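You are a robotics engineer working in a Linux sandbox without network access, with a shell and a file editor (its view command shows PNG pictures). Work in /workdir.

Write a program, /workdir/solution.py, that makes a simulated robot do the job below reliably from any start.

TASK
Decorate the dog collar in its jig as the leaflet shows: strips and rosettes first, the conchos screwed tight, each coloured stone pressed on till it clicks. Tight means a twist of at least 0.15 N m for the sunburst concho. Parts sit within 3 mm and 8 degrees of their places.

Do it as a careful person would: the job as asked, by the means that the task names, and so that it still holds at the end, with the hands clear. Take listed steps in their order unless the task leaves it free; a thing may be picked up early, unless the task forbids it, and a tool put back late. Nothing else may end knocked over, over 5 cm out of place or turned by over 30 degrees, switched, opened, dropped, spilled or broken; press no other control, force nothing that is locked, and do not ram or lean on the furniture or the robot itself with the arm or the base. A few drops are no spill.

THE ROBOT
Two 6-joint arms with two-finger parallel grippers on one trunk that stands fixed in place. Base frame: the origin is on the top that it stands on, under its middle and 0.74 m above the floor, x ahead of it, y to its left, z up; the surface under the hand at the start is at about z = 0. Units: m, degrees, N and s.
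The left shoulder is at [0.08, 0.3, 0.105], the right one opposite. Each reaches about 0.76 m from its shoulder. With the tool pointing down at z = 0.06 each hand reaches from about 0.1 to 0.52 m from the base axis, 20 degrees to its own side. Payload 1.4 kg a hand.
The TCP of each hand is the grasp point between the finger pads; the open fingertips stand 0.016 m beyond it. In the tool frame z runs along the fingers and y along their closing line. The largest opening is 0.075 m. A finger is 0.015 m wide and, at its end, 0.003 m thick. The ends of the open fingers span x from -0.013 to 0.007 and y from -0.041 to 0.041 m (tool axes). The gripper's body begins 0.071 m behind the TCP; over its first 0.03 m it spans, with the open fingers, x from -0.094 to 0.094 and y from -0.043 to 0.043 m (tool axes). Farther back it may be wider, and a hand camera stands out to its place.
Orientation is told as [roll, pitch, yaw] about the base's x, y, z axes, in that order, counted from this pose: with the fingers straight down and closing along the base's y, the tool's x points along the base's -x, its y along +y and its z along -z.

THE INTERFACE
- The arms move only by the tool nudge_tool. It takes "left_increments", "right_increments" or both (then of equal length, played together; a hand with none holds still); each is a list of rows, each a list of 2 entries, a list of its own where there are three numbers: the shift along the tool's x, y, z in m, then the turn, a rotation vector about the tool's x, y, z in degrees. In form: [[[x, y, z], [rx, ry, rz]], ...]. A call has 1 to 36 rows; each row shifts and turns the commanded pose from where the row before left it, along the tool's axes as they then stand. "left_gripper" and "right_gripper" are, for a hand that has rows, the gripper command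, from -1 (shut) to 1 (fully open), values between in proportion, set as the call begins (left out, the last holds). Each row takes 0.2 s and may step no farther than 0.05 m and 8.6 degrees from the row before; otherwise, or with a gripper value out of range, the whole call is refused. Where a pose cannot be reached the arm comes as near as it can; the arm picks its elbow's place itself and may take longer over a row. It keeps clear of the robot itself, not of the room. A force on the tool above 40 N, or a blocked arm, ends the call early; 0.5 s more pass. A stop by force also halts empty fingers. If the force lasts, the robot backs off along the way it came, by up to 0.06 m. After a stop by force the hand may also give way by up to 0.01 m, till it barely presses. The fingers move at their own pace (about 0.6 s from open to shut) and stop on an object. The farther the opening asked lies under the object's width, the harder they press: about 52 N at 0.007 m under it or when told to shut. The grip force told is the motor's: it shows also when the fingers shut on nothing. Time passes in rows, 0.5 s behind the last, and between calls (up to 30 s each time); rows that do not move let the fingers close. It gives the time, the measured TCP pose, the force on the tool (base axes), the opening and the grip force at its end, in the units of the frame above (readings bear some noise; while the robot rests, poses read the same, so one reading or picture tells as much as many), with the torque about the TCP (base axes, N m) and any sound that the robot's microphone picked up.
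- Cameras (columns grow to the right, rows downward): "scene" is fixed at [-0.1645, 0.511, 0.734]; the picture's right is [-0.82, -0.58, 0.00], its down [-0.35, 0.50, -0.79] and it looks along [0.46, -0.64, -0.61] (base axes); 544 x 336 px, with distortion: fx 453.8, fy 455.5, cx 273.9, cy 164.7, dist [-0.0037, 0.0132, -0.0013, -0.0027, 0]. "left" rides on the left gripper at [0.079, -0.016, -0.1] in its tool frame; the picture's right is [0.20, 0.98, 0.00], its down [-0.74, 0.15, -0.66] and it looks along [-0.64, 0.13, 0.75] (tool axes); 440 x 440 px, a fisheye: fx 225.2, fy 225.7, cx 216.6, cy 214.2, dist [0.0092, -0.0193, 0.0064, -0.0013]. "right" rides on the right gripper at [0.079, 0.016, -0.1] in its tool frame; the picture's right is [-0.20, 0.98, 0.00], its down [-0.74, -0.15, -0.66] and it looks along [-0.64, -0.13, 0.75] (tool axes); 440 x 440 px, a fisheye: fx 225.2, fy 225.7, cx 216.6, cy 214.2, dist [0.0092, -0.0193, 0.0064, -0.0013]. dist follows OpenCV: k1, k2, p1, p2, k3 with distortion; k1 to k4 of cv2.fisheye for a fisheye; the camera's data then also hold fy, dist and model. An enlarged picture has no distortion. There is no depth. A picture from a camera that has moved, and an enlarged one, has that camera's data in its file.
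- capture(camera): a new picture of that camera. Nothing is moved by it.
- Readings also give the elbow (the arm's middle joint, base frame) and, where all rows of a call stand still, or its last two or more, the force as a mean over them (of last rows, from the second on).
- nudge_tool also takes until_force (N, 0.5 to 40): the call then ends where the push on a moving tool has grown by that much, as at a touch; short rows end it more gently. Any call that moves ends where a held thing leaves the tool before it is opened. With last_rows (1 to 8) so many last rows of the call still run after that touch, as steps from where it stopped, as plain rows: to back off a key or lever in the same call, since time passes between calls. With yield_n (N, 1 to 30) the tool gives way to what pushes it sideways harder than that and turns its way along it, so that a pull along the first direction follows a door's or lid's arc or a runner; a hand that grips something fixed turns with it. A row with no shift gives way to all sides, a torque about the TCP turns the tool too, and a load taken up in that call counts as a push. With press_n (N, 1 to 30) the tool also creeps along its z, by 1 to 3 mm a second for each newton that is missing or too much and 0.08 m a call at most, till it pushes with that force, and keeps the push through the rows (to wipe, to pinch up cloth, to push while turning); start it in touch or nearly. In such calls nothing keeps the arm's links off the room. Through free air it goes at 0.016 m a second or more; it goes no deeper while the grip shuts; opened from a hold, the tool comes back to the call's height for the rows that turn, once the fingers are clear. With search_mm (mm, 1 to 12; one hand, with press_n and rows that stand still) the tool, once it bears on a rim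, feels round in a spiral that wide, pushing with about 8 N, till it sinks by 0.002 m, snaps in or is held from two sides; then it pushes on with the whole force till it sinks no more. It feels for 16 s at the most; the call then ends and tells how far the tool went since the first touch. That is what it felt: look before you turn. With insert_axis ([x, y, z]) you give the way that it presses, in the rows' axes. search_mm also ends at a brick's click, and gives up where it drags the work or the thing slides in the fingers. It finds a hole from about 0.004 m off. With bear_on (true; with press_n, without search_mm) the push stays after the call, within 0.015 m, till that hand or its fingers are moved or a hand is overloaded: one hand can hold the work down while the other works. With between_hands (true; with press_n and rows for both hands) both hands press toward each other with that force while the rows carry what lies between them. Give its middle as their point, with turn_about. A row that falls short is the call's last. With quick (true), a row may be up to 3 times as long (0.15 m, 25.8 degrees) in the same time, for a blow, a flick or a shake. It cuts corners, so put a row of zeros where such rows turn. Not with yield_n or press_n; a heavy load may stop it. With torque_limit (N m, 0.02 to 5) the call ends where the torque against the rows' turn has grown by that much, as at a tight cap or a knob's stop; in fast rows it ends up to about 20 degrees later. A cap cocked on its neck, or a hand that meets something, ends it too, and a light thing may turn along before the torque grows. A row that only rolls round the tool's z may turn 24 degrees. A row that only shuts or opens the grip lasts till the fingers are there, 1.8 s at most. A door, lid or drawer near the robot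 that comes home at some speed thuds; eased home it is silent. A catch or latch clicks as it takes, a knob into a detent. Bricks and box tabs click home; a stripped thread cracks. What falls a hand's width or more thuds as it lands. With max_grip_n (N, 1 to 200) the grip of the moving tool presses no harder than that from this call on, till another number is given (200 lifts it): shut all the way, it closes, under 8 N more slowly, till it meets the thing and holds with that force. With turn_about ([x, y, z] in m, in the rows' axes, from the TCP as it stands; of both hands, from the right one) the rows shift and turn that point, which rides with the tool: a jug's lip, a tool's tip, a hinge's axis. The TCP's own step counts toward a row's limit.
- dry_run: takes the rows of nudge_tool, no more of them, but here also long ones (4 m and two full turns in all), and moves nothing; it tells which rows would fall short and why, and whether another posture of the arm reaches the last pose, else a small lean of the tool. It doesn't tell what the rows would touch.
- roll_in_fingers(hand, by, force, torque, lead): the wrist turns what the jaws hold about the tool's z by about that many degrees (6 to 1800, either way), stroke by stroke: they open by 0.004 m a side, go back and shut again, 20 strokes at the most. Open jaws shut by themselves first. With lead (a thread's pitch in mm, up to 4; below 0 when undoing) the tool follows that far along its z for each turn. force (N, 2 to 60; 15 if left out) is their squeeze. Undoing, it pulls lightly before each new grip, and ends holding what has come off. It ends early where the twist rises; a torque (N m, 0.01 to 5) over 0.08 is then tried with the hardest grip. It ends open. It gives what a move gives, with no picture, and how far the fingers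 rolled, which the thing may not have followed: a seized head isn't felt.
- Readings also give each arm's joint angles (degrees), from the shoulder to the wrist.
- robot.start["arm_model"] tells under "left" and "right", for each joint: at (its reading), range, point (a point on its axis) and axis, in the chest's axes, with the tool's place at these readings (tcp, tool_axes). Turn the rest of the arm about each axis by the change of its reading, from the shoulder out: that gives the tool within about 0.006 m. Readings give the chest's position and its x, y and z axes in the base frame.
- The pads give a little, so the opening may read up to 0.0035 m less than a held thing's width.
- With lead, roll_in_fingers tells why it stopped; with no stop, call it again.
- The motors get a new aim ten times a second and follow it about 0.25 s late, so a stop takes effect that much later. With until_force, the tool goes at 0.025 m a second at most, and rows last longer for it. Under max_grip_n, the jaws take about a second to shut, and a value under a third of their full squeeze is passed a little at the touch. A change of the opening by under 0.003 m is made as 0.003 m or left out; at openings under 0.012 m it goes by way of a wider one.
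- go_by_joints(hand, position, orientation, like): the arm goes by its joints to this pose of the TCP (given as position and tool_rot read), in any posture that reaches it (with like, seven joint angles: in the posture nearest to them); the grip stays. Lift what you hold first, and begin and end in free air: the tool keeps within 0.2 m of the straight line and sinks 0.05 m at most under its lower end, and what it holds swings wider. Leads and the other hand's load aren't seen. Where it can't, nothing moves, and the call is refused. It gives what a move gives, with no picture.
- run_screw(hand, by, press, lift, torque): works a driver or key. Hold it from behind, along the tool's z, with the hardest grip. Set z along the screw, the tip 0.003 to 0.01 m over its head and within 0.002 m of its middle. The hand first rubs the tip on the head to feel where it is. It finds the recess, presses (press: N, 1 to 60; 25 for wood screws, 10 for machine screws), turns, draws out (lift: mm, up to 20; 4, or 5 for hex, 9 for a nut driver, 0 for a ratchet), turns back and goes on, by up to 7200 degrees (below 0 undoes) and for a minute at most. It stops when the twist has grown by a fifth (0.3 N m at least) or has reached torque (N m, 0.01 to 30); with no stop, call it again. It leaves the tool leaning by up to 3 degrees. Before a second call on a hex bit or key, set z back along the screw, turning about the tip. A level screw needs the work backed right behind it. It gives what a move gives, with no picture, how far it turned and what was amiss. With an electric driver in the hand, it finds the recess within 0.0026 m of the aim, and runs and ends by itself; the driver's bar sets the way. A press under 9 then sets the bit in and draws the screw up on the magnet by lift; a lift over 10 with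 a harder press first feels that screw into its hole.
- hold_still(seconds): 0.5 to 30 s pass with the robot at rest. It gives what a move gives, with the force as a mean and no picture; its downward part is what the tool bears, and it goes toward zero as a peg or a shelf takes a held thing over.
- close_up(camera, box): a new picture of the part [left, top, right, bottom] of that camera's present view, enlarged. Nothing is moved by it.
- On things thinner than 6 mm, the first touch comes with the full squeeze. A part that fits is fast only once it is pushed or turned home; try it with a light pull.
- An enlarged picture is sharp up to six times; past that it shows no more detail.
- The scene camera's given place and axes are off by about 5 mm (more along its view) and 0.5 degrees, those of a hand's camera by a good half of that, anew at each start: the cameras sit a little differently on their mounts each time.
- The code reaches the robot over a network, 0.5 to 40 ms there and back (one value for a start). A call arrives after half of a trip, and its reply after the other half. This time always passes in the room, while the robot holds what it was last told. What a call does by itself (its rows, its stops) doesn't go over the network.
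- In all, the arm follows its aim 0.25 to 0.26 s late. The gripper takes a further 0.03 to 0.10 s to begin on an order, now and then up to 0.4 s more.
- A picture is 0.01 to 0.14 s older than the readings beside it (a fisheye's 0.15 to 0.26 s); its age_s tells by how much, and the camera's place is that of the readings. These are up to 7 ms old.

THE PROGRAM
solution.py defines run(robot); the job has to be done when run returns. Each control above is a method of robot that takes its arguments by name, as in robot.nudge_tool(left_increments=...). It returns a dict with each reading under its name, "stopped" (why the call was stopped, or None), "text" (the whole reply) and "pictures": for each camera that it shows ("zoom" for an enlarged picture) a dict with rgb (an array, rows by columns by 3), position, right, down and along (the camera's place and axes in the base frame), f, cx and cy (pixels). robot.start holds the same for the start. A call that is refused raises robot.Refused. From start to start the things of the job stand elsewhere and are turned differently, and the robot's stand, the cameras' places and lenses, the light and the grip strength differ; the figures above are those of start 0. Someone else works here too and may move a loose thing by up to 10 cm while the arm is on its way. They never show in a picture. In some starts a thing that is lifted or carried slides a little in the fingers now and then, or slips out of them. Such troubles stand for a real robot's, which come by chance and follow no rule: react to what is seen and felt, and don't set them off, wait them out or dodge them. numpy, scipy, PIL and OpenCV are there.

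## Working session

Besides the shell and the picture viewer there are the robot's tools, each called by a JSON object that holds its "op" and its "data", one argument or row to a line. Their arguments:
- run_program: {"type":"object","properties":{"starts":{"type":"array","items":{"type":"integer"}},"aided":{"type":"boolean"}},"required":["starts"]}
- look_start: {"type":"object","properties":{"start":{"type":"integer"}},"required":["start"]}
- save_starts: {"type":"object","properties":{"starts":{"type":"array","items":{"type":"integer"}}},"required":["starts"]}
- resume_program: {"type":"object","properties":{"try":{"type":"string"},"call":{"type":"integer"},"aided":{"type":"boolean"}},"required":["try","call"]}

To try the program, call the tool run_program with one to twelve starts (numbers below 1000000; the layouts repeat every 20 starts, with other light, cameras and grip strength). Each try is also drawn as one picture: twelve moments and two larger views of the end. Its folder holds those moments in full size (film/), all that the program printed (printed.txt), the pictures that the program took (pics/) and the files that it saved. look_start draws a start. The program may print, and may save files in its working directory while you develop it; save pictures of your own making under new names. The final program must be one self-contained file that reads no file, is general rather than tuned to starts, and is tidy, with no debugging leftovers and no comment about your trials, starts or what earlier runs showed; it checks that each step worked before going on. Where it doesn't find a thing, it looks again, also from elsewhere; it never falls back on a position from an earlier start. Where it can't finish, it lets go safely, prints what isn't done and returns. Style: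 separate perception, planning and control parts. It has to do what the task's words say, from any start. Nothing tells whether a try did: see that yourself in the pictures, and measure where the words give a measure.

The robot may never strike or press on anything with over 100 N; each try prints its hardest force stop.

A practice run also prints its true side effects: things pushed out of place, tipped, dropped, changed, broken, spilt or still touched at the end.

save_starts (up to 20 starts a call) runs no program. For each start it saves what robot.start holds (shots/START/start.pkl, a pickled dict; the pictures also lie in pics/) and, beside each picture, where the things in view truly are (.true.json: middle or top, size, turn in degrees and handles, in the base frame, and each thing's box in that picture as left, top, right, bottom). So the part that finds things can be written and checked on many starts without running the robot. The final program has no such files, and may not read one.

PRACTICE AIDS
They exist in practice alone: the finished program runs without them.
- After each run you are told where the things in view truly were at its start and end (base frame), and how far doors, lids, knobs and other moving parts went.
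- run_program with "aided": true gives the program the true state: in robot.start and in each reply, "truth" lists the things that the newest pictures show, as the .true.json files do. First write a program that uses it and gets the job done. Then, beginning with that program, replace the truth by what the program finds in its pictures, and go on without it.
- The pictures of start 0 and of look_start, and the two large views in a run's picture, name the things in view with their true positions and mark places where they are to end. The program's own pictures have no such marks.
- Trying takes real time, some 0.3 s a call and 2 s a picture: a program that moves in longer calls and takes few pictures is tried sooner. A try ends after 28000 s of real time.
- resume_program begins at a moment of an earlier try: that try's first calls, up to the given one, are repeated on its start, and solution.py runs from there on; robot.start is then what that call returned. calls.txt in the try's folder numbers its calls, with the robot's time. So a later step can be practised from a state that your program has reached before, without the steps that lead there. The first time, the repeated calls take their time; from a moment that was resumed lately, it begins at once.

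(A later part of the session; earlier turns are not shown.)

```bash
cd /workdir && cat src/f_hand.py src/e_plan.py
```

```text
# ======================================================================================
# Control
# ======================================================================================

class Trouble(Exception):
    """A step didn't go as planned; it may be tried again."""


class Hopeless(Exception):
    """The job can't be carried on."""


class Hand:
    """One arm with its gripper and camera. Tool poses are true ones, in the bench frame.

    held is the part in the fingers, with its pose in the tool's frame.
    """

    # The angle by which friction holds each joint off its aim, and each joint's stiffness.
    SLACK = np.array([0.3, 0.8, 0.5, 0.62, 0.58, 0.42]) * DEG
    STIFFNESS = np.array([80.0, 80.0, 80.0, 10.0, 10.0, 10.0])
    MOST_ROWS = 36

    def __init__(self, robot, name, bench):
        self.robot, self.name = robot, name
        self.chain = Chain(robot.start, name)
        self.heard, self.held = "", None
        self.read(robot.start)
        self.aim, self.bias = self.joints, np.zeros(6)
        self.commanded = self.chain.forward(self.aim)
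        self.lens = Picture(robot.start["pictures"][name])
        mount = inverse(self.chain.forward(self.joints)) @ self.lens.stated_pose
        self.model = ArmModel(self.chain, inverse(bench), mount)

    # ---- readings

    def read(self, reply):
        told = Rotation.from_euler("xyz", reply[self.name + "_tool_rot"], degrees=True)
        rounded = np.array(reply[self.name + "_joint angles"])[Chain.JOINTS] * DEG
        exact = self.chain.backward(
            pose(reply[self.name + "_position"], told.as_matrix() @ TOOL_DOWN), rounded)
        self.joints = rounded if exact is None else exact
        self.opening = reply[self.name + "_opening"]
        self.heard += str(reply.get("heard") or "")
        self.reply = reply

    @property
    def tool(self):
        return self.model.tool(self.joints)

    def joints_for(self, tool, near=None):
        joints = self.model.joints_for(tool, self.joints if near is None else near)
        if joints is None or self.chain.margin(joints) < 0:
            raise Trouble(f"the {self.name} hand can't reach a pose")
        return joints

    @property
    def twist(self):
        """The torque about the vertical that resists a clockwise turn."""
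        return self.reply[self.name + "_ft_torque"][2]

    @property
    def clicked(self):
        """Whether a stone was heard to snap home, and not to pop off again."""
        return self.heard.rfind("snap") > self.heard.rfind("pop")

    @property
    def carried(self):
        return Part(self.held.shape, self.tool @ self.held.frame, self.held.misses)

    def has(self, shape):
        return -5 * MM < self.opening - 2 * shape.RADIUS < 2 * MM

    # ---- moves

    def jump(self, tool):
        """Goes to a nearby pose by the robot's own path, which fixes anew what the arm aims at."""
        aim = self.joints_for(tool)
        goal = self.chain.forward(aim)
        turn = Rotation.from_matrix(goal[:3, :3] @ TOOL_DOWN).as_euler("xyz", degrees=True)
        self.read(self.robot.go_by_joints(hand=self.name, position=goal[:3, 3].tolist(),
                                          orientation=turn.tolist()))
        self.aim, self.commanded = aim, goal

    def play(self, postures, **options):
        """Aims the joints at these postures in turn, 0.2 s each."""
        for first in range(0, len(postures), self.MOST_ROWS):
            chunk = postures[first:first + self.MOST_ROWS]
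            rows, commanded = [], self.commanded
            for joints in chunk:
                # The robot rounds the rows; each makes up for what the one before has lost.
                step = inverse(commanded) @ self.chain.forward(joints)
                shift, turn = step[:3, 3].round(4), (rotation_vector(step[:3, :3]) / DEG).round(2)
                commanded = commanded @ pose(shift, rotation(turn * DEG))
                rows.append([shift.tolist(), turn.tolist()])
            self.read(self.robot.nudge_tool(**{self.name + "_increments": rows}, **options))
            self.aim, self.commanded = chunk[-1], commanded
            if self.reply["stopped"]:
                self.aim, self.commanded = self.joints, self.chain.forward(self.joints)
                raise Trouble(f"the {self.name} hand was stopped: {self.reply['stopped']}")

    def travel(self, *tools, stride=0.03):
        """Goes through these poses; tells whether it got to the last."""
        postures = [self.aim]
        for tool in tools:
            postures += self.chain.ramp(postures[-1], self.model.joints_for(tool), stride)
        self.play(postures[1:] + [postures[-1]])
        return np.linalg.norm(difference(tools[-1], self.tool)[:3]) < 0.02

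    def rise(self, height):
        """Goes straight up, slowly, as far as the joints allow."""
        postures, start = [self.aim], self.model.tool(self.aim)
        for rise in np.arange(3 * MM, height + 1 * MM, 3 * MM):
            joints = self.model.joints_for(shifted(start, rise * UP), postures[-1])
            if joints is not None and self.chain.margin(joints) > 0:
                postures.append(joints)
        self.play(postures + [postures[-1]])

    def quiver(self, joints, strengths):
        """Swings of all joints across their slack that leave the tool's place nearly still."""
        swings = np.array(list(product((1, -1), repeat=6))[:32]) * self.SLACK
        shifts = swings @ self.model.jacobian(joints)[:3].T
        swing = swings[np.linalg.norm(shifts * [1, 1, 2], axis=1).argmin()]
        return np.outer(strengths * (-1) ** (np.arange(len(strengths)) // 2), swing)

    def shake_along(self, postures, swings=12):
        """Follows the postures with a quiver that ebbs at the last, so that friction can't hold."""
        strengths = np.r_[np.full(len(postures), 1.7), np.repeat(np.linspace(1.7, 0.6, swings), 2), 0, 0]
        postures = np.vstack([postures, np.tile(postures[-1], (2 * swings + 2, 1))])
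        self.play(postures + self.quiver(postures[-1], strengths))

    def settle(self, tool, tolerance=0.8 * MM, tries=2):
        """Brings the tool to a nearby pose in free air, as exactly as the joints allow."""
        goal = self.joints_for(tool)
        for _ in range(tries):
            self.shake_along(self.chain.ramp(self.aim, goal + self.bias, 5 * MM, 4 * DEG))
            self.bias = np.clip(self.bias + 0.4 * (goal - self.joints), -0.5 * DEG, 0.5 * DEG)
            error = np.linalg.norm(difference(tool, self.tool)[:3])
            if error < tolerance:
                break
            if error > 4 * MM:
                self.jump(tool)

    def glide(self, tool):
        """Creeps over to the pose, then up or down to it; a thing that is met can guide the hand."""
        level = shifted(tool, (self.model.tool(self.aim - self.bias) - tool)[2, 3] * UP)
        postures = [self.aim]
        for goal in (level, level, level, tool):
            postures += self.chain.ramp(postures[-1], self.joints_for(goal) + self.bias, 0.6 * MM, 1 * DEG)
        self.shake_along(postures[1:])

    def lower(self, tool):
        """Glides down to the pose or onto what is in the way; gives how far above it that ends."""
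        self.glide(tool)
        short = self.tool[2, 3] - tool[2, 3]
        if abs(short) > 1.1 * MM:
            self.glide(shifted(tool, -np.clip(short, -2 * MM, 2 * MM) * UP))
            short = self.tool[2, 3] - tool[2, 3]
        if short > 1.5 * MM:
            self.glide(shifted(tool, (short - 1 * MM) * UP))
        return short

    def follow(self, tools):
        """Passes through closely spaced poses, each joint leading by its slack."""
        postures = [self.joints]
        for tool in tools:
            postures.append(self.joints_for(tool, postures[-1]))
        postures = np.array(postures[1:])
        lead = 0.8 * self.SLACK * np.clip(np.gradient(postures, axis=0) / (0.1 * DEG), -1, 1)
        self.play([*(postures + lead)[1:], postures[-1] + lead[-1]])

    def press(self, forces, done):
        """Pushes down with each of these forces in turn till done() holds, and eases off."""
        rest, last = self.aim, 0.0
        per_newton = -self.model.jacobian(self.joints)[2] / self.STIFFNESS
        for force in forces:
            if not done():
                self.shake_along(rest + np.outer(np.linspace(last, force, 8), per_newton), 4)
                last = force
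        self.play(np.linspace(self.aim, self.joints + 2 * per_newton, 5)[1:])

    def set_opening(self, opening, **options):
        command = float(np.clip(2 * opening / Gripper.FULL_OPENING - 1, -1, 1))
        self.play([self.aim] * 5, **{self.name + "_gripper": command}, **options)

    def shut(self, force):
        self.set_opening(0.0, max_grip_n=force)
        self.play([self.aim] * 4)

    # ---- pictures

    def blockers(self):
        frame = inverse(self.model.mount)
        return [(solid, frame) for solid in Gripper.fingers(self.opening) + [Gripper.BODY]]

    def zoom(self, camera, point, radius):
        """An enlarged picture of a ball about the point, for the camera at that pose."""
        local = apply(inverse(camera), point)
        size = float(self.lens.size.min())
        half = np.clip(self.lens.focal[0] * radius / np.linalg.norm(local), size / 12, size / 4)
        middle = np.clip(self.lens.project(local), half, size - half)
        box = np.r_[middle - half, middle + half].tolist()
        return Picture(self.robot.close_up(camera=self.name, box=box)["pictures"]["zoom"])

    def look(self, landmarks, close_up=None):
        """Takes a wide picture, maybe an enlarged one too, and finds where the camera is."""
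        tool, blockers = self.tool, self.blockers()
        camera = tool @ self.model.mount
        pictures = [Picture(self.robot.capture(camera=self.name)["pictures"][self.name])]
        if close_up:
            pictures.append(self.zoom(camera, *close_up))
        if self.held:
            blockers.append((self.held.shape.solid, inverse(self.model.mount) @ self.held.frame))
        look = Look(pictures, camera, blockers)
        look.fit = locate_camera(look, tool[:3, 3], self.model.uncertainty(self.joints), landmarks)
        if look.fit:
            self.model.learn(self.joints, look.camera, look.fit.information)
        return look

    def enlarge(self, look, point, radius):
        return Look([look.pictures[0], self.zoom(look.camera, point, radius)], look.camera,
                    look.blockers)

    def finger_pictures(self):
        return [self.zoom(self.model.mount, np.array([0, side * self.opening / 2, 3 * MM]), 0.026)
                for side in (-1, 1)]


# ======================================================================================
# Planning
# ======================================================================================

def cheapest(options, further_cost, limit):
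    """The (cost, option) that costs least with its further cost, which is found only at need.

    further_cost(option, allowance) gives that cost and the option as it is to be told.
    """
    best = (limit, None)
    for cost, option in sorted(options, key=lambda pair: pair[0]):
        if cost >= best[0]:
            break
        more, option = further_cost(option, best[0] - cost)
        if cost + more < best[0]:
            best = (cost + more, option)
    return best


def tool_axes(yaw, pitch=0.0, roll=0.0):
    """Fingers down, turned about the vertical, then about the closing line and across it."""
    return rotation(yaw * UP) @ rotation([0, pitch, 0]) @ rotation([roll, 0, 0]) @ TOOL_DOWN


def tool_yaw(tool):
    return yaw_of(tool @ pose(axes=TOOL_DOWN))


def is_near(tool, other, angle):
    """Whether the one pose is about over the other and turned from it by less than the angle."""
    step = difference(tool, other)
    return np.linalg.norm(step[:2]) < 0.015 and np.linalg.norm(step[3:]) < angle


def between_pads(held):
    """The part as the pads will hold it: midway between them and square to them."""
    frame, across = held.frame, np.array([0.0, 1.0, 0.0])
    square = turn_onto(frame[:3, 2], frame[:3, 2] * (1 - across))
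    if held.shape.name == "strip":
        square = turn_onto(frame[:3, 0], across * np.sign(frame[1, 0]))
    twist = np.r_[-held.middle * across, rotation_vector(square)]
    return Part(held.shape, motion(twist, held.middle) @ frame, held.misses)


@dataclass
class Grasp:
    """A way to take a part; grip is the part's pose in the tool's frame."""

    hand: object
    part: Part
    grip: np.ndarray
    opening: float

    @property
    def tool(self):
        return self.part.frame @ inverse(self.grip)


class Planner:
    """Chooses grasps, places and routes that the arms reach and that keep clear of things.

    A cost of 1 is a small drawback, one of 10 as bad as putting a part down in between.
    """

    CRUISE, LANE, SPARE = 0.075, 0.09, 5 * MM
    MOST_TILT = 12 * DEG
    PITCHES = np.array([0, 6, -6, 12, -12, 20, -20, 28, -28, 35, -35, 40, -40, 44, -44]) * DEG
    # The leaflets lean back behind the board; nothing of them stands before this plane.
    LEAFLET = (np.array([0.24, 0.0, 0.0]), unit([-1.0, 0.0, 0.58]))
    # How far the fingertips reach past the middle of a part's wall, the best first.
    DEPTHS = {"stone": (0.6, -0.2, -1.0), "concho": (0.8, -0.2, -1.2),
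              "rosette": (2.0, 1.2, 0.6), "strip": (1.5, 1.0, 0.6)}

    def __init__(self, scene, hands):
        self.scene, self.hands = scene, hands
        self.working, self.balked = hands[0], []

    # ---- what a pose costs

    def heading(self, hand, point):
        return unit((point - apply(hand.model.base, hand.chain.points[0])) * [1, 1, 0])

    def span(self, hand, point):
        """How far the point lies from the arm's foot."""
        return np.linalg.norm(apply(inverse(hand.model.base), point)[:2] - hand.chain.points[0, :2])

    def crowding(self, hand, joints):
        """The cost of coming near the leaflets, the other hand and the robot's own body."""
        tool, told = hand.model.tool(joints), hand.chain.forward(joints)
        wrist = apply(tool, Gripper.WRIST)
        bulk = np.vstack([apply(tool, np.vstack([Gripper.PALM, Gripper.CAMERA, Gripper.TIP * UP])),
                          wrist + 0.08 * self.heading(hand, wrist)])
        leaflet = ((bulk - self.LEAFLET[0]) @ self.LEAFLET[1]).min()
        idle = next(other for other in self.hands if other is not hand)
        aside = self.parking(idle) if idle is self.working else idle.tool
        other = Gripper.BODY.distance(apply(inverse(aside), bulk)).min()
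        foot = hand.chain.points[0, :2]
        palm = apply(told, Gripper.skin(0.04))[:, :2]
        lens = apply(told, hand.model.mount[:3, 3])[:2]
        body = min(np.linalg.norm(palm[:-1] - foot, axis=1).min() - 0.052,
                   np.linalg.norm(lens - foot) - 0.09, np.linalg.norm(palm, axis=1).min() - 0.055)
        lacks = [(6 * MM - leaflet) / (5 * MM), (0.05 - other) / (6 * MM), (5 * MM - body) / (2 * MM)]
< truncated lines 333-357 >
...grasp.opening, 2 * grasp.part.shape.RADIUS))
        return 8 * any(solid.distance(shut).min() < 0 < solid.distance(wide).min() for solid in solids)

    def handicap(self, hand, seat):
        """The cost of this hand's working at the seat: of a long reach and of short strokes."""
        cost = 20 * max(0.0, self.span(hand, seat.frame[:3, 3]) - 0.40)
        if seat.shape.name == "concho":
            first, last = self.sweep(hand, self.usual_grip(seat.shape), seat) or (0.0, 0.0)
            cost += 4 * max(0.0, 150 * DEG / max(first - last, 15 * DEG) - 1)
        return cost

    def hiding_cost(self, hand, tool, part, solids):
        """The cost of things' standing between the hand's camera and the part."""
        eye = apply(tool, hand.model.mount[:3, 3])
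        points = part.middle + circle(0.7 * part.shape.RADIUS, 2 * MM, 8)
        hidden = [solid.hides(eye, points, 0.0) for solid in solids if solid.top > points[0, 2]]
        return 25 * np.any(hidden, axis=0).mean() ** 2 if hidden else 0.0

    def solids_near(self, point, **which):
        return [solid for solid in self.scene.solids(**which) if solid.distance(point[None])[0] < 0.15]

    # ---- grasps

    def grip_for(self, shape, axes, depth, offset=0.0, along=0.0):
        """The pose in the tool's frame of a part whose axes there are given."""
        lower_edge = max(0.0, shape.RADIUS * abs(axes[1, 2]) - shape.WAIST + 1.5 * MM)
        point = np.array([offset, 0, Gripper.TIP - depth * MM - lower_edge])
        return pose(point, axes) @ pose([0, -along, -shape.WAIST])

    def usual_grip(self, shape):
        turn = rotation(np.pi / 2 * UP) if shape.name == "strip" else np.eye(3)
        return self.grip_for(shape, TOOL_DOWN @ turn, self.DEPTHS[shape.name][0])

    def approaches(self, hand, part, seat_yaws):
        """The tool's orientations that grip the part by its wall, each with its own cost.

        The hand can be at the part's seat with these yaws; the less it has to turn, the better.
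        """
        axis, strip = part.frame[:3, 2], part.shape.name == "strip"
        across = part.frame[:3, 0] if strip else np.cross(UP, axis)
        first = np.arctan2(-across[0], across[1]) if strip or np.linalg.norm(across) > 0.1 else 0.0
        for yaw in wrapped(first + np.arange(0, 360, 180 if strip else 15) * DEG):
            aligned = np.arctan2(axis @ rotation(yaw * UP)[:, 0], axis[2])
            turn = (min(np.abs(wrapped(seat_yaws - yaw)), default=0.0)
                    + 0.3 * abs(wrapped(yaw - tool_yaw(hand.tool))))
            rolls = (0, -0.1, 0.1) + (-0.25, 0.25, -0.4, 0.4) * strip
            for pitch, roll in product([*self.PITCHES, np.clip(aligned, -0.7, 0.7)], rolls):
                axes = tool_axes(yaw, pitch, roll)
                skew, tilt = abs(axes[:, 1] @ axis), abs(wrapped(aligned - pitch))
                if skew > (0.4 if strip else 0.2):
                    continue
                cost = (0.5 * (pitch / (20 * DEG)) ** 2 + 100 * skew ** 2 + 5 * abs(roll)
                        + 0.3 * (yaw / (90 * DEG)) ** 2 + turn)
                if len(seat_yaws) and tilt < self.MOST_TILT:
                    cost += 1.5 * (tilt / self.MOST_TILT) ** 2
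                else:
                    cost += 10 + tilt / (20 * DEG) + max(0.0, tilt - 70 * DEG) / (3 * DEG)
                cost += sum(1 + 3 * (owner is hand and np.trace(missed[:3, :3].T @ axes) > 2.85)
                            for owner, missed in part.misses)
                yield cost, axes

    def grips(self, hand, part, axes):
        """The grasps at this orientation, each with its own cost."""
        shape, strip = part.shape, part.shape.name == "strip"
        shifts = ([(0, along * MM) for along in (0, -8, 8, -16, 16, -24, 24)] if strip
                  else [(offset * MM, 0) for offset in (0, -2.5, 2.5)])
        for (rank, depth), (offset, along), (narrow, spare) in product(
                enumerate(self.DEPTHS[shape.name]), shifts, ((0, 10 * MM), (0.8, 6 * MM))):
            grip = self.grip_for(shape, axes.T @ part.frame[:3, :3], depth, offset, along)
            grasp = Grasp(hand, part, grip, 2 * shape.RADIUS + spare)
            again = sum(np.linalg.norm((missed - grasp.tool)[:3, 3]) < 4 * MM
                        for _, missed in part.misses if strip)
            yield 0.8 * rank + abs(offset) / (2.5 * MM) + abs(along) / (25 * MM) + narrow + 2 * again, grasp

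    def is_over(self, grasp, angle):
        """Whether the working hand already hovers where the grasp needs it."""
        return grasp.hand is self.working and is_near(grasp.tool, grasp.hand.tool, angle)

    def grasp(self, seat, inertia=0.0):
        """The best grasp at a known part that suits the seat, or None.

        inertia is the cost of any grasp for which the working hand has to go elsewhere.
        """
        options, usual = [], self.usual_grip(seat.shape)
        parts = [part for part in self.scene.loose if part.shape.name == seat.shape.name
                 and (part.shape.colour == seat.shape.colour
                      or part.shape.name == "stone" and part.tilt > 100 * DEG)]
        begun = [part for part in parts if self.scene.is_on(part, seat)]
        solids = {part: self.solids_near(part.middle, without=part) for part in begun or parts}
        for hand in self.hands:
            yaws = np.array([tool_yaw(self.holding(usual, seat, yaw, seat.height))
                             for _, yaw in self.seatings(hand, usual, seat)])
            handicap = min(self.handicap(hand, seat), np.inf if begun else 5)
            for part in solids:
                far = self.span(hand, part.middle)
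                way = np.linalg.norm(part.middle - hand.tool[:3, 3]) + abs(part.middle[1] - seat.y)
                common = handicap + 2 * way + 20 * max(0.0, far - 0.36) + 100 * max(0.0, far - 0.48)
                options += [(common + cost, (hand, part, axes))
                            for cost, axes in self.approaches(hand, part, yaws) if far < 0.56]

        def fingers_cost(grasp, _):
            near, openings = solids[grasp.part], (grasp.opening, 2 * seat.shape.RADIUS)
            return self.touch_cost(grasp.tool, openings, near) + self.snag_cost(grasp, near), grasp

        def further_cost(option, allowance):
            hand, part, axes = option
            tool = pose(part.middle - (Gripper.TIP + 2 * MM) * axes[:, 2], axes)
            reach = self.reach_cost(hand, tool, part.shape.HEIGHT + 5 * MM)
            if reach < allowance and seat.base:
                reach += self.hiding_cost(hand, tool, part, solids[part])
            grasps = [(reach + cost + inertia * (not self.is_over(grasp, 30 * DEG)), grasp)
                      for cost, grasp in (self.grips(*option) if reach < allowance else ())]
            cost, grasp = cheapest(grasps, fingers_cost, allowance)
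            return (np.inf, None) if grasp is None else (cost, grasp)

        self.last_cost, grasp = cheapest(options, further_cost, 120)
        return grasp

    # ---- places

    def holding(self, grip, seat, yaw, height):
        """The tool's pose that holds the part over the seat, turned by yaw from its own turn."""
        place = self.scene.seated(seat).frame
        return place @ pose((height - seat.height) * UP, rotation(yaw * UP)) @ inverse(grip)

    def seatings(self, hand, grip, seat):
        """The part's yaws on the seat that the hand can hold, with their costs, anticlockwise."""
        shape = seat.shape
        if angle_between(grip[:3, 2], -UP) > self.MOST_TILT + 4 * DEG:
            return []
        level = self.holding(grip, seat, 0.0, seat.height)
        ahead = yaw_of(pose(axes=turn_onto([1, 0, 0], self.heading(hand, level[:3, 3]))))
        step = shape.period if shape.name in ("strip", "rosette") else 15 * DEG
        middle = np.round((ahead - tool_yaw(level)) / step)
        solids, found = self.solids_near(level[:3, 3]), []
        for yaw in (middle + np.arange(-np.ceil(2 / step), np.ceil(2 / step) + 1)) * step:
            tool = self.holding(grip, seat, yaw, seat.height + 1 * MM)
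            cost = self.reach_cost(hand, tool, seat.entry - seat.height + 5 * MM)
            cost += self.touch_cost(tool, (2 * shape.RADIUS + self.SPARE,), solids)
            if cost < 25 and abs(yaw + tool_yaw(level) - ahead) < 2.2:
                found.append((cost, yaw))
        return found

    def seating(self, hand, seat):
        """The yaw at which to set the held part on its seat, or None."""
        grip = hand.held.frame
        if seat.shape.name == "concho":
            sweep = self.sweep(hand, grip, seat)
            return sweep and sweep[0]

        def turning(yaw):
            turn = tool_yaw(self.holding(grip, seat, yaw, seat.height))
            return abs(wrapped(turn - tool_yaw(hand.tool))) + 0.3 * abs(turn)

        found = [(cost + turning(yaw), yaw) for cost, yaw in self.seatings(hand, grip, seat)]
        return min(found)[1] if found else None

    def sweep(self, hand, grip, seat):
        """The first and last yaw of the longest clockwise stroke about the seat, or None."""
        runs = []
        for cost, yaw in self.seatings(hand, grip, seat):
            if cost < 3:
                joined = runs and yaw - runs[-1][0] < 16 * DEG
                runs.append((yaw, runs[-1][1] if joined else yaw))
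        return max(runs, key=lambda run: run[0] - run[1], default=None)

    def resting_place(self, hand, seat):
        """The tool's pose that sets the held part down, as upright as may be, for the seat."""
        held, scene = hand.held, self.scene
        usual = self.usual_grip(held.shape)
        takers = [other for other in self.hands
                  if self.seatings(other, self.usual_grip(seat.shape), seat)] or self.hands
        on_board = level_grid((0.08, 0.16), (-0.24, 0.23), 0.02, Bench.BOARD[2]).reshape(-1, 3)
        beside = level_grid((0.08, 0.16), (0.03, 0.09), 0.02, 0.0).reshape(-1, 3)
        spots = np.vstack([on_board, beside + [0, Bench.BOARD[1][1], 0],
                           beside * [1, -1, 1] + [0, Bench.BOARD[1][0], 0]])
        length = np.outer(np.linspace(-1, 1, 9), [0, held.shape.SPAN - held.shape.RADIUS, 0])
        turns = []
        for turn, pitch in product(np.arange(-180, 180, 22.5) * DEG, self.PITCHES):
            axes = tool_axes(tool_yaw(hand.tool) + turn, pitch)
            part = Part(held.shape, pose(axes=axes) @ held.frame)
            if held.shape.name != "strip" or abs(part.frame[1, 1]) > 0.9:
                cost = part.tilt / (6 * DEG) + 0.5 * (pitch / (20 * DEG)) ** 2 + 0.5 * abs(turn)
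                turns.append((cost, (axes, part)))
        least = min(cost for cost, _ in turns)
        turns = [(cost - least, turn) for cost, turn in turns]

        def crowded(spot):
            room = min(solid.distance(spot + length + 3 * MM * UP).min() for solid in scene.solids()
                       if solid.top > spot[2] + 1 * MM) - held.shape.RADIUS
            return (max(0.0, 0.02 - room) / (5 * MM)) ** 2

        def best_turn(spot, allowance):
            solids = self.solids_near(spot)
            taking = min(self.reach_cost(taker, shifted(pose(axes=rotation(yaw * UP)) @ inverse(usual), spot),
                                         0.03) for taker in takers for yaw in (0, np.pi))

            def cost_of(turn, _):
                axes, part = turn
                under = np.r_[part.middle[:2], part.solid.corners[:, 2].min()]
                tool = pose(spot - under, axes)
                cost = self.touch_cost(shifted(tool, 1 * MM * UP), (2 * held.shape.RADIUS + self.SPARE,),
                                       solids)
                return cost + self.reach_cost(hand, tool, 0.02), tool

            cost, tool = cheapest(turns, cost_of, allowance - taking)
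            return (np.inf, None) if tool is None else (cost + taking, tool)

        options = [(crowded(spot) + 3 * np.linalg.norm(spot - hand.tool[:3, 3]) + abs(spot[1] - seat.y),
                    spot) for spot in spots]
        self.last_cost, tool = cheapest(options, best_turn, 40)
        return tool

    # ---- routes and views

    def reachable(self, hand, tool):
        """The pose, leant outward as far as the arm needs to reach it; None if that fails."""
        axis = np.cross(self.heading(hand, tool[:3, 3]), UP)
        for lean in np.arange(0, 45, 3) * DEG:
            leant = pose(tool[:3, 3], rotation(lean * axis) @ tool[:3, :3])
            joints = hand.model.joints_for(leant)
            if joints is not None and hand.chain.margin(joints) > 1 * DEG:
                return leant
        return None

    def route(self, hand, goal):
        """The poses by way of which the hand goes to the goal; None if it can't."""
        def raised(tool):
            return shifted(tool, max(0.0, self.CRUISE - tool[2, 3]) * UP)

        def in_lane(tool):
            place = np.r_[self.LANE, raised(tool)[1:3, 3]]
            swing = turn_onto(self.heading(hand, tool[:3, 3]), self.heading(hand, place))
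            return pose(place, swing @ rotation(tool_yaw(tool) * UP) @ TOOL_DOWN)

        def cost_of(tools, _):
            tools = [self.reachable(hand, tool) for tool in tools]
            if any(tool is None for tool in tools):
                return np.inf, None
            postures = [hand.joints]
            for tool in tools:
                postures += hand.chain.ramp(postures[-1], hand.model.joints_for(tool))
            return max(self.crowding(hand, joints) for joints in postures), tools

        start = hand.tool
        options = [(0.5 * len(lanes), [raised(start), *map(in_lane, lanes), raised(goal), goal])
                   for lanes in ((), (start,), (goal,), (start, goal))]
        if is_near(goal, start, 20 * DEG):
            options.append((-0.1, [goal]))
        return cheapest(options, cost_of, np.inf)[1]

    def views(self, round_number):
        """Hands and poses from which all of the table is seen; each round looks from elsewhere."""
        aside, nearer = ((0, 0), (0.045, 0.025), (-0.035, -0.02), (0.02, 0.05))[round_number % 4]
        places = ([(0.13, y) for y in (-0.275, -0.165, -0.055, 0.055, 0.165, 0.275)]
                  + [(0.035, y) for y in (0.24, 0.08, -0.08, -0.24)])
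        for x, y in places:
            tool = pose([x - nearer, y + aside, 0.15], tool_axes(0.0, -3 * DEG))
            hand = self.hands[int(apply(inverse(self.hands[0].model.base), tool[:3, 3])[1] > 0)]
            for yaw in (0.0, 60 * DEG, -60 * DEG):
                view = self.reachable(hand, tool @ pose(axes=rotation(yaw * UP)))
                if view is not None and self.crowding(hand, hand.model.joints_for(view)) < 6:
                    yield hand, view
                    break

    def parking(self, hand):
        place = apply(hand.model.base, np.r_[0.25, 1.2 * hand.chain.points[0, 1], 0.14])
        return pose([place[0], np.clip(place[1], -0.37, 0.47), 0.14], TOOL_DOWN)
```

```bash
cd /workdir && sed -n 98,135p src/e_plan.py; cat src/d_parts.py
```

```text
        other = Gripper.BODY.distance(apply(inverse(aside), bulk)).min()
        foot = hand.chain.points[0, :2]
        palm = apply(told, Gripper.skin(0.04))[:, :2]
        lens = apply(told, hand.model.mount[:3, 3])[:2]
        body = min(np.linalg.norm(palm[:-1] - foot, axis=1).min() - 0.052,
                   np.linalg.norm(lens - foot) - 0.09, np.linalg.norm(palm, axis=1).min() - 0.055)
        lacks = [(6 * MM - leaflet) / (5 * MM), (0.05 - other) / (6 * MM), (5 * MM - body) / (2 * MM)]
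        return (np.maximum(lacks, 0.0) ** 2).sum()

    def reach_cost(self, hand, tool, rise):
        """The cost of the arm's postures from this pose to one that much higher."""
        joints = hand.model.joints_for(tool)
        above = None if joints is None else hand.model.joints_for(shifted(tool, rise * UP), joints)
        margin = -1 if above is None else min(hand.chain.margin(joints), hand.chain.margin(above))
        if margin < 1.5 * DEG:
            return np.inf
        balks = sum(owner is hand and is_near(tool, goal, 30 * DEG) for owner, goal in self.balked)
        return max(0.0, 2 - margin / (3 * DEG)) + self.crowding(hand, joints) + 6 * balks

    def touch_cost(self, tool, openings, solids):
        """The cost of the hand's coming near these low things; above them it may come nearer."""
        points = apply(tool, np.vstack([Gripper.skin(opening) for opening in openings]))
        points = points[points[:, 2] < 0.04]
        both = np.vstack([points, points + 3 * MM * UP])
        gaps = np.min([solid.distance(both) for solid in solids], axis=0) / MM
        return 8 * max(0.0, 0.3 - gaps.min()) + 0.6 * max(0.0, 3.3 - gaps[len(points):].min()) ** 2

    def snag_cost(self, grasp, solids):
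        """The cost of a thing's lying so close under the part that the fingers may shut on it."""
        low = shifted(grasp.tool, -1.5 * MM * UP)
        wide, shut = (apply(low, Gripper.skin(opening))
                      for opening in (grasp.opening, 2 * grasp.part.shape.RADIUS))
        return 8 * any(solid.distance(shut).min() < 0 < solid.distance(wide).min() for solid in solids)

    def handicap(self, hand, seat):
        """The cost of this hand's working at the seat: of a long reach and of short strokes."""
        cost = 20 * max(0.0, self.span(hand, seat.frame[:3, 3]) - 0.40)
        if seat.shape.name == "concho":


# --------------------------------------------------------------------------------------
# Finding the parts
# --------------------------------------------------------------------------------------

@dataclass(eq=False)
class Part:
    """A part and its pose; misses lists the hands and poses whose grasps at it failed."""

    shape: object
    frame: np.ndarray
    misses: list = field(default_factory=list)

    @property
    def middle(self):
        return apply(self.frame, self.shape.HEIGHT / 2 * UP)

    @property
    def tilt(self):
        return angle_between(self.frame[:3, 2], UP)

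    @property
    def solid(self):
        return self.shape.solid.moved(self.frame)

    @property
    def close_up(self):
        """The ball that an enlarged picture of the part has to show."""
        return self.middle, self.shape.SPAN + 12 * MM


def name_colours(features, names):
    """For each pixel's features, the index of the nearest of these colours of the palette."""
    palette = colour_features([PALETTE[name] for name in names])
    return np.linalg.norm((features[..., None, :] - palette) * [0.45, 1, 0.6], axis=-1).argmin(-1)


class TopView:
    """The wide picture of a look laid flat on the table, with each cell's colour named."""

    SPACING, LEVEL, RANGE = 2 * MM, 12 * MM, 0.34
    GRID = level_grid((-0.15, 0.32), (-0.45, 0.37), SPACING, LEVEL)
    GROUND = colour_features(Bench.paint(GRID))
    # For each kind of part: its colours, half the width and length of the patch that they
    # fill, and the least score of such a patch.
    PATCHES = {"strip": (["black"], 10 * MM, 40 * MM, 0.45),
               "rosette": (["red", "teal"], 15 * MM, 15 * MM, 0.55),
               "concho": (["silver", "white"], 11 * MM, 11 * MM, 0.5),
               "stone": (["red", "blue", "white", "silver", "brass"], 6 * MM, 6 * MM, 0.3)}

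    def __init__(self, look, nearest_x):
        self.look, picture = look, look.pictures[0]
        self.shown = self.shows(self.GRID)
        view = colour_features(picture.sample(picture.project(look.local(self.GRID))))
        view -= np.median((view - self.GROUND)[self.shown], axis=0)
        self.colours = np.array(list(PALETTE))[name_colours(view, PALETTE)]
        pale = np.isin(self.colours, ["white", "silver"]) & self.shown
        gaudy = np.isin(self.colours, ["red", "blue", "teal"])
        self.free = (self.shown & (self.GRID[..., 0] > nearest_x) & (gaudy | ~self.fittings())
                     & ~(pale & self.sheets(pale))
                     & (gaudy | (self.colours == "black") | self.stands_out(view)))

    def shows(self, points):
        look, picture = self.look, self.look.pictures[0]
        shown = (picture.shows(picture.project(look.local(points)))
                 & (np.linalg.norm(points - look.eye, axis=-1) < self.RANGE))
        shown[shown] = ~look.hidden(points[shown], 3 * MM)
        return shown

    def fittings(self):
        """The cells that show the jig's rim, the buckle, a pin or a post."""
        strap = (Bench.TROUGH[0], (-0.24, Bench.BUCKLE[1][0]))
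        fixed = within(self.GRID, Bench.JIG, 4 * MM) & ~within(self.GRID, strap, -3 * MM)
        for y in Collar.PINS + Collar.POSTS:
            ray = np.array([0, y, 0.019]) - self.look.eye
            cell = self.look.eye + ray * (self.LEVEL - self.look.eye[2]) / ray[2]
            fixed |= np.linalg.norm(self.GRID - cell, axis=-1) < 7 * MM
        return fixed

    def sheets(self, pale):
        """The pale areas that are too wide for a part: the leaflet, or a glare."""
        share = cv2.blur((pale | ~self.shown).astype(np.float32), (19, 19))
        return cv2.dilate(((share > 0.8) & pale).astype(np.uint8), np.ones((25, 25))) > 0

    def stands_out(self, view):
        """The cells that differ from the ground about them more than shade and glare do."""
        excess = np.clip(128 + 40 * (view - self.GROUND), 0, 255).astype(np.uint8)
        nearest = distance_transform_edt(~self.shown, return_distances=False, return_indices=True)
        ground = cv2.medianBlur(excess[tuple(nearest)], 25)
        return np.linalg.norm((excess / 40 - ground / 40) * [0.7, 1, 0.7], axis=-1) > 0.3

    def cover(self, part):
        """Leaves out the cells that show a known part."""
        near = ((np.linalg.norm(self.GRID - part.middle, axis=-1) < part.shape.SPAN + 0.04)
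                & np.isin(self.colours, self.PATCHES[part.shape.name][0]))
        self.free[near] &= ~part.solid.hides(self.look.eye, 2 * self.GRID[near] - self.look.eye,
                                             2 * MM)

    def blobs(self):
        """The patches that could be parts, the largest kind first: kind, place and yaw."""
        def mean(mask, kernel):
            return cv2.filter2D(mask.astype(np.float32), -1, kernel / np.float32(kernel.sum()),
                                borderType=cv2.BORDER_CONSTANT)

        def from_line(offsets, half, yaw):
            offsets = np.abs(offsets @ rotation(yaw * UP))
            return np.hypot(offsets[..., 0], np.maximum(offsets[..., 1] - half, 0))

        found = []
        for kind, (colours, width, length, least) in self.PATCHES.items():
            coloured = np.isin(self.colours, colours) & self.free
            span = (-length - 14 * MM, length + 15 * MM)
            cells, scores = level_grid(span, span, self.SPACING, 0), []
            yaws = np.arange(-90, 90, 10) * DEG if length > width else [0.0]
            for yaw in yaws:
                outside = from_line(cells, length - width, yaw) - width
                inside, around = outside < 0.1 * MM, np.abs(outside - 8.5 * MM) < 2 * MM
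                clutter = mean(coloured, around) / np.maximum(mean(self.shown, around), 0.1)
                scores.append((mean(coloured, inside) - 1.5 * clutter)
                              * (mean(self.shown, inside) > 0.9))
            score, best = np.max(scores, axis=0), np.argmax(scores, axis=0)
            while score.max() > least:
                at = np.unravel_index(score.argmax(), score.shape)
                place, yaw = self.GRID[at], yaws[best[at]]
                for _ in range(3):
                    patch = from_line(self.GRID - place, length - width, yaw) < width + 6 * MM
                    place = self.GRID[patch & coloured].mean(0)
                found.append((kind, place, yaw))
                score[from_line(self.GRID - place, 2 * (length - width), yaw) < 2.4 * width] = 0
                score[at] = 0
                self.free &= ~patch
        return found


def colour_at(look, points, names):
    """Which of the named colours the sharpest picture shows at these points; the last if none."""
    picture = look.pictures[-1]
    features = colour_features(picture.sample(picture.project(look.local(points))))
    seen = np.array(list(PALETTE))[name_colours(features, PALETTE)]
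    best = max(names[:-1], key=lambda name: (seen == name).sum())
    return best if (seen == best).mean() > 0.15 else names[-1]


def is_brass(look, points):
    picture = look.pictures[-1]
    features = colour_features(picture.sample(picture.project(look.local(points))))
    _, warmth, redness = np.median(features, axis=0)
    return warmth > 0.55 and redness < 0.6


def face_fits(look, part):
    """Whether the part turns a face to the camera that bears it out: a stone's by its colour."""
    rise = unit(apply(inverse(part.frame), look.eye))[2]
    if part.shape.name != "stone":
        return part.shape.name == "concho" or abs(rise) > 0.25
    if rise < -0.4:
        return is_brass(look, apply(part.frame, circle(1.2 * MM, 0.0, 12)))
    dome = apply(part.frame, circle(3 * MM, 11.5 * MM, 24))
    return rise < 0.2 or (colour_at(look, dome, Stone.COLOURS) == part.shape.colour
                          and not is_brass(look, dome))


def fit_part(look, part, covariance, reaches):
    """The part as the look shows it, sought from its given pose, and the fit."""
    into = inverse(part.frame)
    fit = fit_edges([look], lambda eye: part.shape.edges(apply(into, eye)).moved(part.frame),
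                    part.middle, covariance, np.array(reaches) * MM)
    return Part(part.shape, fit.motion @ part.frame), fit


def best_fit(look, parts, covariance, reaches):
    """The best of the fits from these poses, and from the turns that their patterns ask for."""
    starts = [Part(part.shape, part.frame @ pose(axes=rotation(share * part.shape.period * UP)))
              for part in parts
              for share in ((0, -1 / 3, 1 / 3) if 0 < part.shape.period < np.pi else (0,))]
    return max((fit_part(look, start, covariance, reaches) for start in starts),
               key=lambda found: found[1].score * (1.0 if face_fits(look, found[0]) else 0.5))


def identify(look, kind, place, yaw):
    """The part of that kind near the place, however it lies; None if there is none."""
    disc = place + np.vstack([circle(radius * MM, 0, 3 * radius) for radius in range(1, 8)])
    shape = {"strip": Strip, "concho": Concho,
             "rosette": lambda: Rosette(colour_at(look, disc, ("red", "teal"))),
             "stone": lambda: Stone(colour_at(look, disc, Stone.COLOURS))}[kind]()

    def starts(tilts, shifts):
        turns = [rotation(yaw * UP) @ rotation(tilt * DEG * axis)
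                 for tilt, count in tilts for axis in circle(1.0, 0.0, count, np.pi / 2)]
        return [Part(shape, pose(place + shift, turn) @ pose(-shape.HEIGHT / 2 * UP))
                for turn, shift in product(turns, shifts)]

    if kind == "strip":
        shifts = np.outer([0, -5, 5, -11, 11, -17, 17], rotation(yaw * UP)[:, 1]) * MM
        rounds = [starts([(0, 1)], shifts[:3]), starts([(0, 1), (10, 4), (32, 2)], shifts)]
    else:
        tilts = {"stone": [(35, 6), (90, 10), (145, 6), (180, 1)], "rosette": [(20, 4)],
                 "concho": [(30, 6), (65, 8), (90, 12), (115, 8), (150, 4), (180, 1)]}[kind]
        rounds = [starts([(0, 1)], [np.zeros(3)]),
                  starts([(0, 1)], circle(3 * MM, 0, 4)) + starts(tilts, [np.zeros(3)])]
    doubt, best = spread(4 * MM, [8 * DEG, 8 * DEG, 12 * DEG]), []
    for parts in rounds:
        part, fit = best_fit(look, best + parts, doubt, (5, 3.5, 2.5, 1.5, 1, 0.6, 0.4))
        best = [part]
        if fit.support > 0.78 and face_fits(look, part):
            break
    identify.fit = fit
    return part if fit.score > 0.42 and face_fits(look, part) else None


def farther_by_size(look, part):
    """How much farther from the camera the part seems by its size in the picture."""
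    sized, fit = fit_part(look, part, spread(2 * MM, 0.3 * DEG), (1.5, 1, 0.6, 0.4, 0.3))
    return (sized.middle - part.middle) @ unit(part.middle - look.eye) * (fit.support > 0.3)


def along_sight(look, part, farther):
    return Part(part.shape, shifted(part.frame, farther * unit(part.middle - look.eye)))


def find_held(look, held):
    """The part in the fingers anew; the look and the part's pose are in the tool's frame.

    A stone's outline tells little of its tilt and depth. The tilt is kept unless it has
    slid; the depth comes from its size and from its lying midway between the pads.
    """
    stone, sight = held.shape.name == "stone", unit(held.middle - look.eye)
    doubt, fine = spread(0.8 * MM, [1.5 * DEG, 2 * DEG, 3 * DEG]), (1, 0.6, 0.4, 0.3)
    if stone:
        doubt, fine = spread(1.5 * MM, 0.5 * DEG), (1, 0.8, 0.8)
        doubt[:3, :3] -= 0.999 * (1.5 * MM) ** 2 * np.outer(sight, sight)
    found, fit = best_fit(look, [held], doubt, (3, 2, *fine))
    find_held.info = ["firm", fit.support, twist_of(found.frame @ inverse(held.frame), held.middle)]
    if fit.support < 0.55 or np.linalg.norm(found.middle - held.middle) > 2 * MM:
        slides = product((0, -4 * MM, 4 * MM), (0, 3 * MM), (0, -0.3, 0.3))
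        starts = [Part(held.shape, motion(np.array([x, 0, z, 0, turn, 0]), held.middle) @ held.frame)
                  for x, z, turn in slides]
        doubt = spread([1.5 * MM, 0.7 * MM, 2 * MM], [1.5 * DEG, 10 * DEG, 3 * DEG])
        slid, other = best_fit(look, starts, doubt, (4, 2.5, 1.5, *fine))
        find_held.info += ["slid", other.support, twist_of(slid.frame @ inverse(held.frame), held.middle)]
        plain_to_see = (np.linalg.norm(np.cross(slid.middle - held.middle, sight)) > 1 * MM
                        or angle_between(slid.frame[:3, 2], held.frame[:3, 2]) > 7 * DEG)
        if other.support > fit.support + 0.1 and (plain_to_see or not stone):
            found, fit = slid, other
    if stone:
        cues = [farther_by_size(look, found), -found.middle[1] / unit(found.middle - look.eye)[1]]
        found = along_sight(look, found, 0.7 * np.clip(cues, -4 * MM, 4 * MM).mean())
    return found if fit.support > 0.3 else None


class Scene:
    """What is known to lie where: the loose parts, the collar and its filled seats."""

    TABLE = Hull.box((-1, 1), (-1, 1), 0.0)
    ALIKE = {"stone": ["concho"], "concho": ["stone"]}

    def __init__(self, nearest_x):
        self.nearest_x, self.seats = nearest_x, leaflet_steps()
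        self.bench, self.collar = Bench(), Collar()
        self.collar_pose = np.eye(4)
        self.loose, self.filled = [], []

    @property
    def open_seats(self):
        return [seat for seat in self.seats if seat not in self.filled]

    def seated(self, seat):
        return Part(seat.shape, self.collar_pose @ seat.frame)

    def is_on(self, part, seat):
        """Whether the part sits over the seat's pin, at whatever depth."""
        offset = inverse(self.seated(seat).frame) @ part.frame
        askew = part.shape.name == "strip" and abs(wrapped(yaw_of(offset), np.pi)) > 4 * DEG
        return (np.linalg.norm(offset[:2, 3]) < 2.2 * MM and part.tilt < 10 * DEG and not askew
                and part.frame[2, 3] < seat.entry - 0.5 * MM)

    def note(self, part):
        """Takes the part for a loose one, instead of any like it that was thought to lie there."""
        self.loose = [other for other in self.loose if other.shape.name != part.shape.name
                      or np.linalg.norm(other.middle - part.middle) > part.shape.RADIUS] + [part]
        return part

    def placed(self):
        return [self.seated(seat) for seat in self.filled]

    def floors(self):
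        return [self.TABLE] + self.bench.floors

    def solids(self, without=None, pins=True):
        spikes = self.bench.spikes + [pin.solid.moved(self.collar_pose)
                                      for pin in self.collar.pins if pins]
        return self.floors() + spikes + [part.solid for part in self.loose + self.placed()
                                         if part is not without]

    def on_collar(self, edges, eye, covers):
        """Edges of the collar at their place on the bench, but for those that seats' parts hide."""
        edges = edges.moved(self.collar_pose)
        for seat in covers:
            edges = edges[~self.seated(seat).solid.hides(eye, edges.points, 0.2 * MM)]
        return edges

    def landmarks(self, eye):
        """The bench's edges, and the pins as near their usual places as the collar must be."""
        along = self.collar_pose[1, 3]
        pins = self.on_collar(self.collar.pin_edges(eye), eye, self.filled)
        return self.bench.edges(eye) + pins.moved(pose([0, np.clip(along, -MM, MM) - along, 0]))

    def find_collar(self, look, y):
        """Notes how the collar, which is loose in the jig, lies about y.

        Its stitches repeat, so the pins and the parts on them tell first which is which.
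        """
        eye, known = look.eye, self.collar_pose
        near = [seat for seat in self.filled if abs(seat.y - y) < 0.11]
        stitches = self.collar.stitches[np.abs(self.collar.stitches.points[:, 1] - y) < 0.05]
        stitches = self.on_collar(stitches, eye, near)
        pins = self.on_collar(self.collar.pin_edges(eye), eye, self.filled)
        outlines = [self.on_collar(seat.shape.outline(apply(inverse(seat.frame), eye))
                                   .moved(seat.frame), eye, near[index + 1:])
                    for index, seat in enumerate(near) if seat.shape.name != "rosette"]
        marks = Edges.join([pins, stitches[np.abs(stitches.along[:, 1]) > 0.5], *outlines])

        def fit_from(start, edges, shift, reaches):
            fit = fit_edges([look], lambda _: edges.moved(start), np.array([0, y, Collar.TOP]),
                            spread(shift, 0.4 * DEG), np.array(reaches) * MM)
            return fit.support, fit.motion @ start

        _, rough = max((fit_from(start, marks, [1 * MM, 2 * MM, 1 * MM], (3, 2, 1.2, 0.8, 0.6))
                        for start in (np.eye(4), inverse(known))), key=lambda tried: tried[0])
        support, fine = max((fit_from(shifted(rough, [0, phase * MM, 0]), stitches + pins, 0.7 * MM,
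                                      (1, 0.6, 0.4, 0.3, 0.2)) for phase in (0, -1.3, 1.3)),
                            key=lambda tried: tried[0])
        self.find_info = twist_of(fine @ inverse(rough), np.array([0, y, Collar.TOP]))
        if support > 0.3:
            self.collar_pose = fine @ known
        return support

    def find_on(self, look, seat):
        """The part that the look shows on the seat's pin, or None."""
        part, doubt = self.seated(seat), spread([seat.shape.PLAY, seat.shape.PLAY, 2 * MM], 2 * DEG)
        starts = [Part(part.shape, shifted(part.frame, rise * UP)) for rise in (0, 3 * MM)]
        part, fit = best_fit(look, starts, doubt, (3, 2, 1, 0.5, 0.3, 0.2))
        self.find_on_fit = fit
        return part if fit.support > 0.42 and self.is_on(part, seat) else None

    def find_threaded(self, look, part):
        """A concho or stone that was left on its pin, as the look shows it there; else None."""
        for seat in self.open_seats:
            if seat.base and seat.shape.name == part.shape.name and self.is_on(part, seat):
                self.find_collar(look, seat.y)
                found = self.find_on(look, seat)
                return found and Part(part.shape, found.frame)
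        return None

    def rest(self, look, part):
        """The part, moved along the line of sight onto the thing that it lies on."""
        shape = part.shape
        rise = np.hypot(shape.RADIUS * part.frame[2, 0], shape.SPAN * part.frame[2, 1])
        flat = part.tilt < np.pi / 2 and rise < 1.5 * MM
        if flat:
            upright = rotation_vector(turn_onto(part.frame[:3, 2], UP))
            part = Part(shape, motion(np.r_[0, 0, 0, upright], part.middle) @ part.frame)
        corners = part.solid.corners
        core = np.vstack([part.middle + 0.7 * (corners - part.middle), part.middle])
        lowest = corners[corners[:, 2].argmin()]
        length = np.linspace(-1, 1, 21) * (shape.SPAN - shape.RADIUS)
        feet = apply(part.frame, np.outer(length, [0, 1, 0])) if flat else lowest[None]
        ray = (part.middle - look.eye) / (part.middle - look.eye)[2]

        def misfit(solid):
            shift = ray * (solid.top - lowest[2])
            afloat = max(0.0, solid.distance(feet + shift).min())
            sunk = max(0.0, *(-floor.distance(core + shift).min() for floor in self.floors()))
            return 2 * afloat + 2 * sunk + 0.3 * abs(shift[2])

        under = min(self.solids(), key=misfit)
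        if misfit(under) > 4 * MM:
            return part
        part = Part(shape, shifted(part.frame, ray * (under.top - lowest[2])))
        tilt = 0.2 * DEG if flat else 2 * DEG
        doubt = spread([1.5 * MM, 1.5 * MM, 0.05 * MM], [tilt, tilt, 3 * DEG])
        part = fit_part(look, part, doubt, (1.5, 0.8, 0.5, 0.3, 0.2))[0]
        if flat and Bench.height(part.middle, 0.03) == 0:
            # Away from the bench's edges the camera's height is less sure.
            farther = farther_by_size(look, part)
            part = along_sight(look, part, farther - np.clip(farther, -2.2 * MM, 1.5 * MM))
        return part

    def discover(self, look, kind, place, yaw):
        """Notes the part that the look's last picture shows at the place, if there is one."""
        tries = [(look, name) for name in (kind, *self.ALIKE.get(kind, ()))]
        if kind == "stone" and within(place, Bench.JIG, 0.025) and not within(place, Bench.JIG, -5 * MM):
            jig = Hull.box(*Bench.JIG), inverse(look.camera)
            tries.insert(1, (Look(look.pictures, look.camera, look.blockers + [jig]), kind))
        for view, name in tries:
            part = identify(view, name, place, yaw)
            if part:
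                return self.note(self.rest(view, part))
        return None

    def refresh(self, look, part):
        """Finds a loose part anew in a look that enlarges it; forgets it if it is gone."""
        self.loose.remove(part)
        found, fit = fit_part(look, part, spread(3 * MM, 5 * DEG), (4, 2.5, 1.5, 1, 0.6, 0.4, 0.3))
        threaded = self.find_threaded(look, part)
        if threaded:
            found = threaded
        elif fit.support > 0.7 and face_fits(look, found):
            found = self.rest(look, found)
        else:
            found = self.discover(look, part.shape.name, part.middle, yaw_of(part.frame))
            if found is None or found.shape.name != part.shape.name:
                return False
            self.loose.remove(found)
        part.shape, part.frame = found.shape, found.frame
        self.loose.append(part)
        return True

    def update(self, look, enlarge, sure=None):
        """Takes in a wide picture; enlarge(point, radius) adds a closer one to the look."""
        view = TopView(look, self.nearest_x)
        for part in self.placed():
            view.cover(part)
        blobs = view.blobs()
        beyond = np.array([2 * place - look.eye for _, place, _ in blobs]).reshape(-1, 3)
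        for part in [part for part in self.loose if part is not sure]:
            missing = not part.solid.hides(look.eye, beyond, 1 * MM).any()
            if part in self.loose and missing and view.shows(part.solid.corners).all():
                self.refresh(enlarge(*part.close_up), part)
        for (kind, place, yaw), far in zip(blobs, beyond):
            if not any(part.solid.hides(look.eye, far[None], 3 * MM)[0] for part in self.loose):
                self.discover(enlarge(place, 0.065 if kind == "strip" else 0.03), kind, place, yaw)
```

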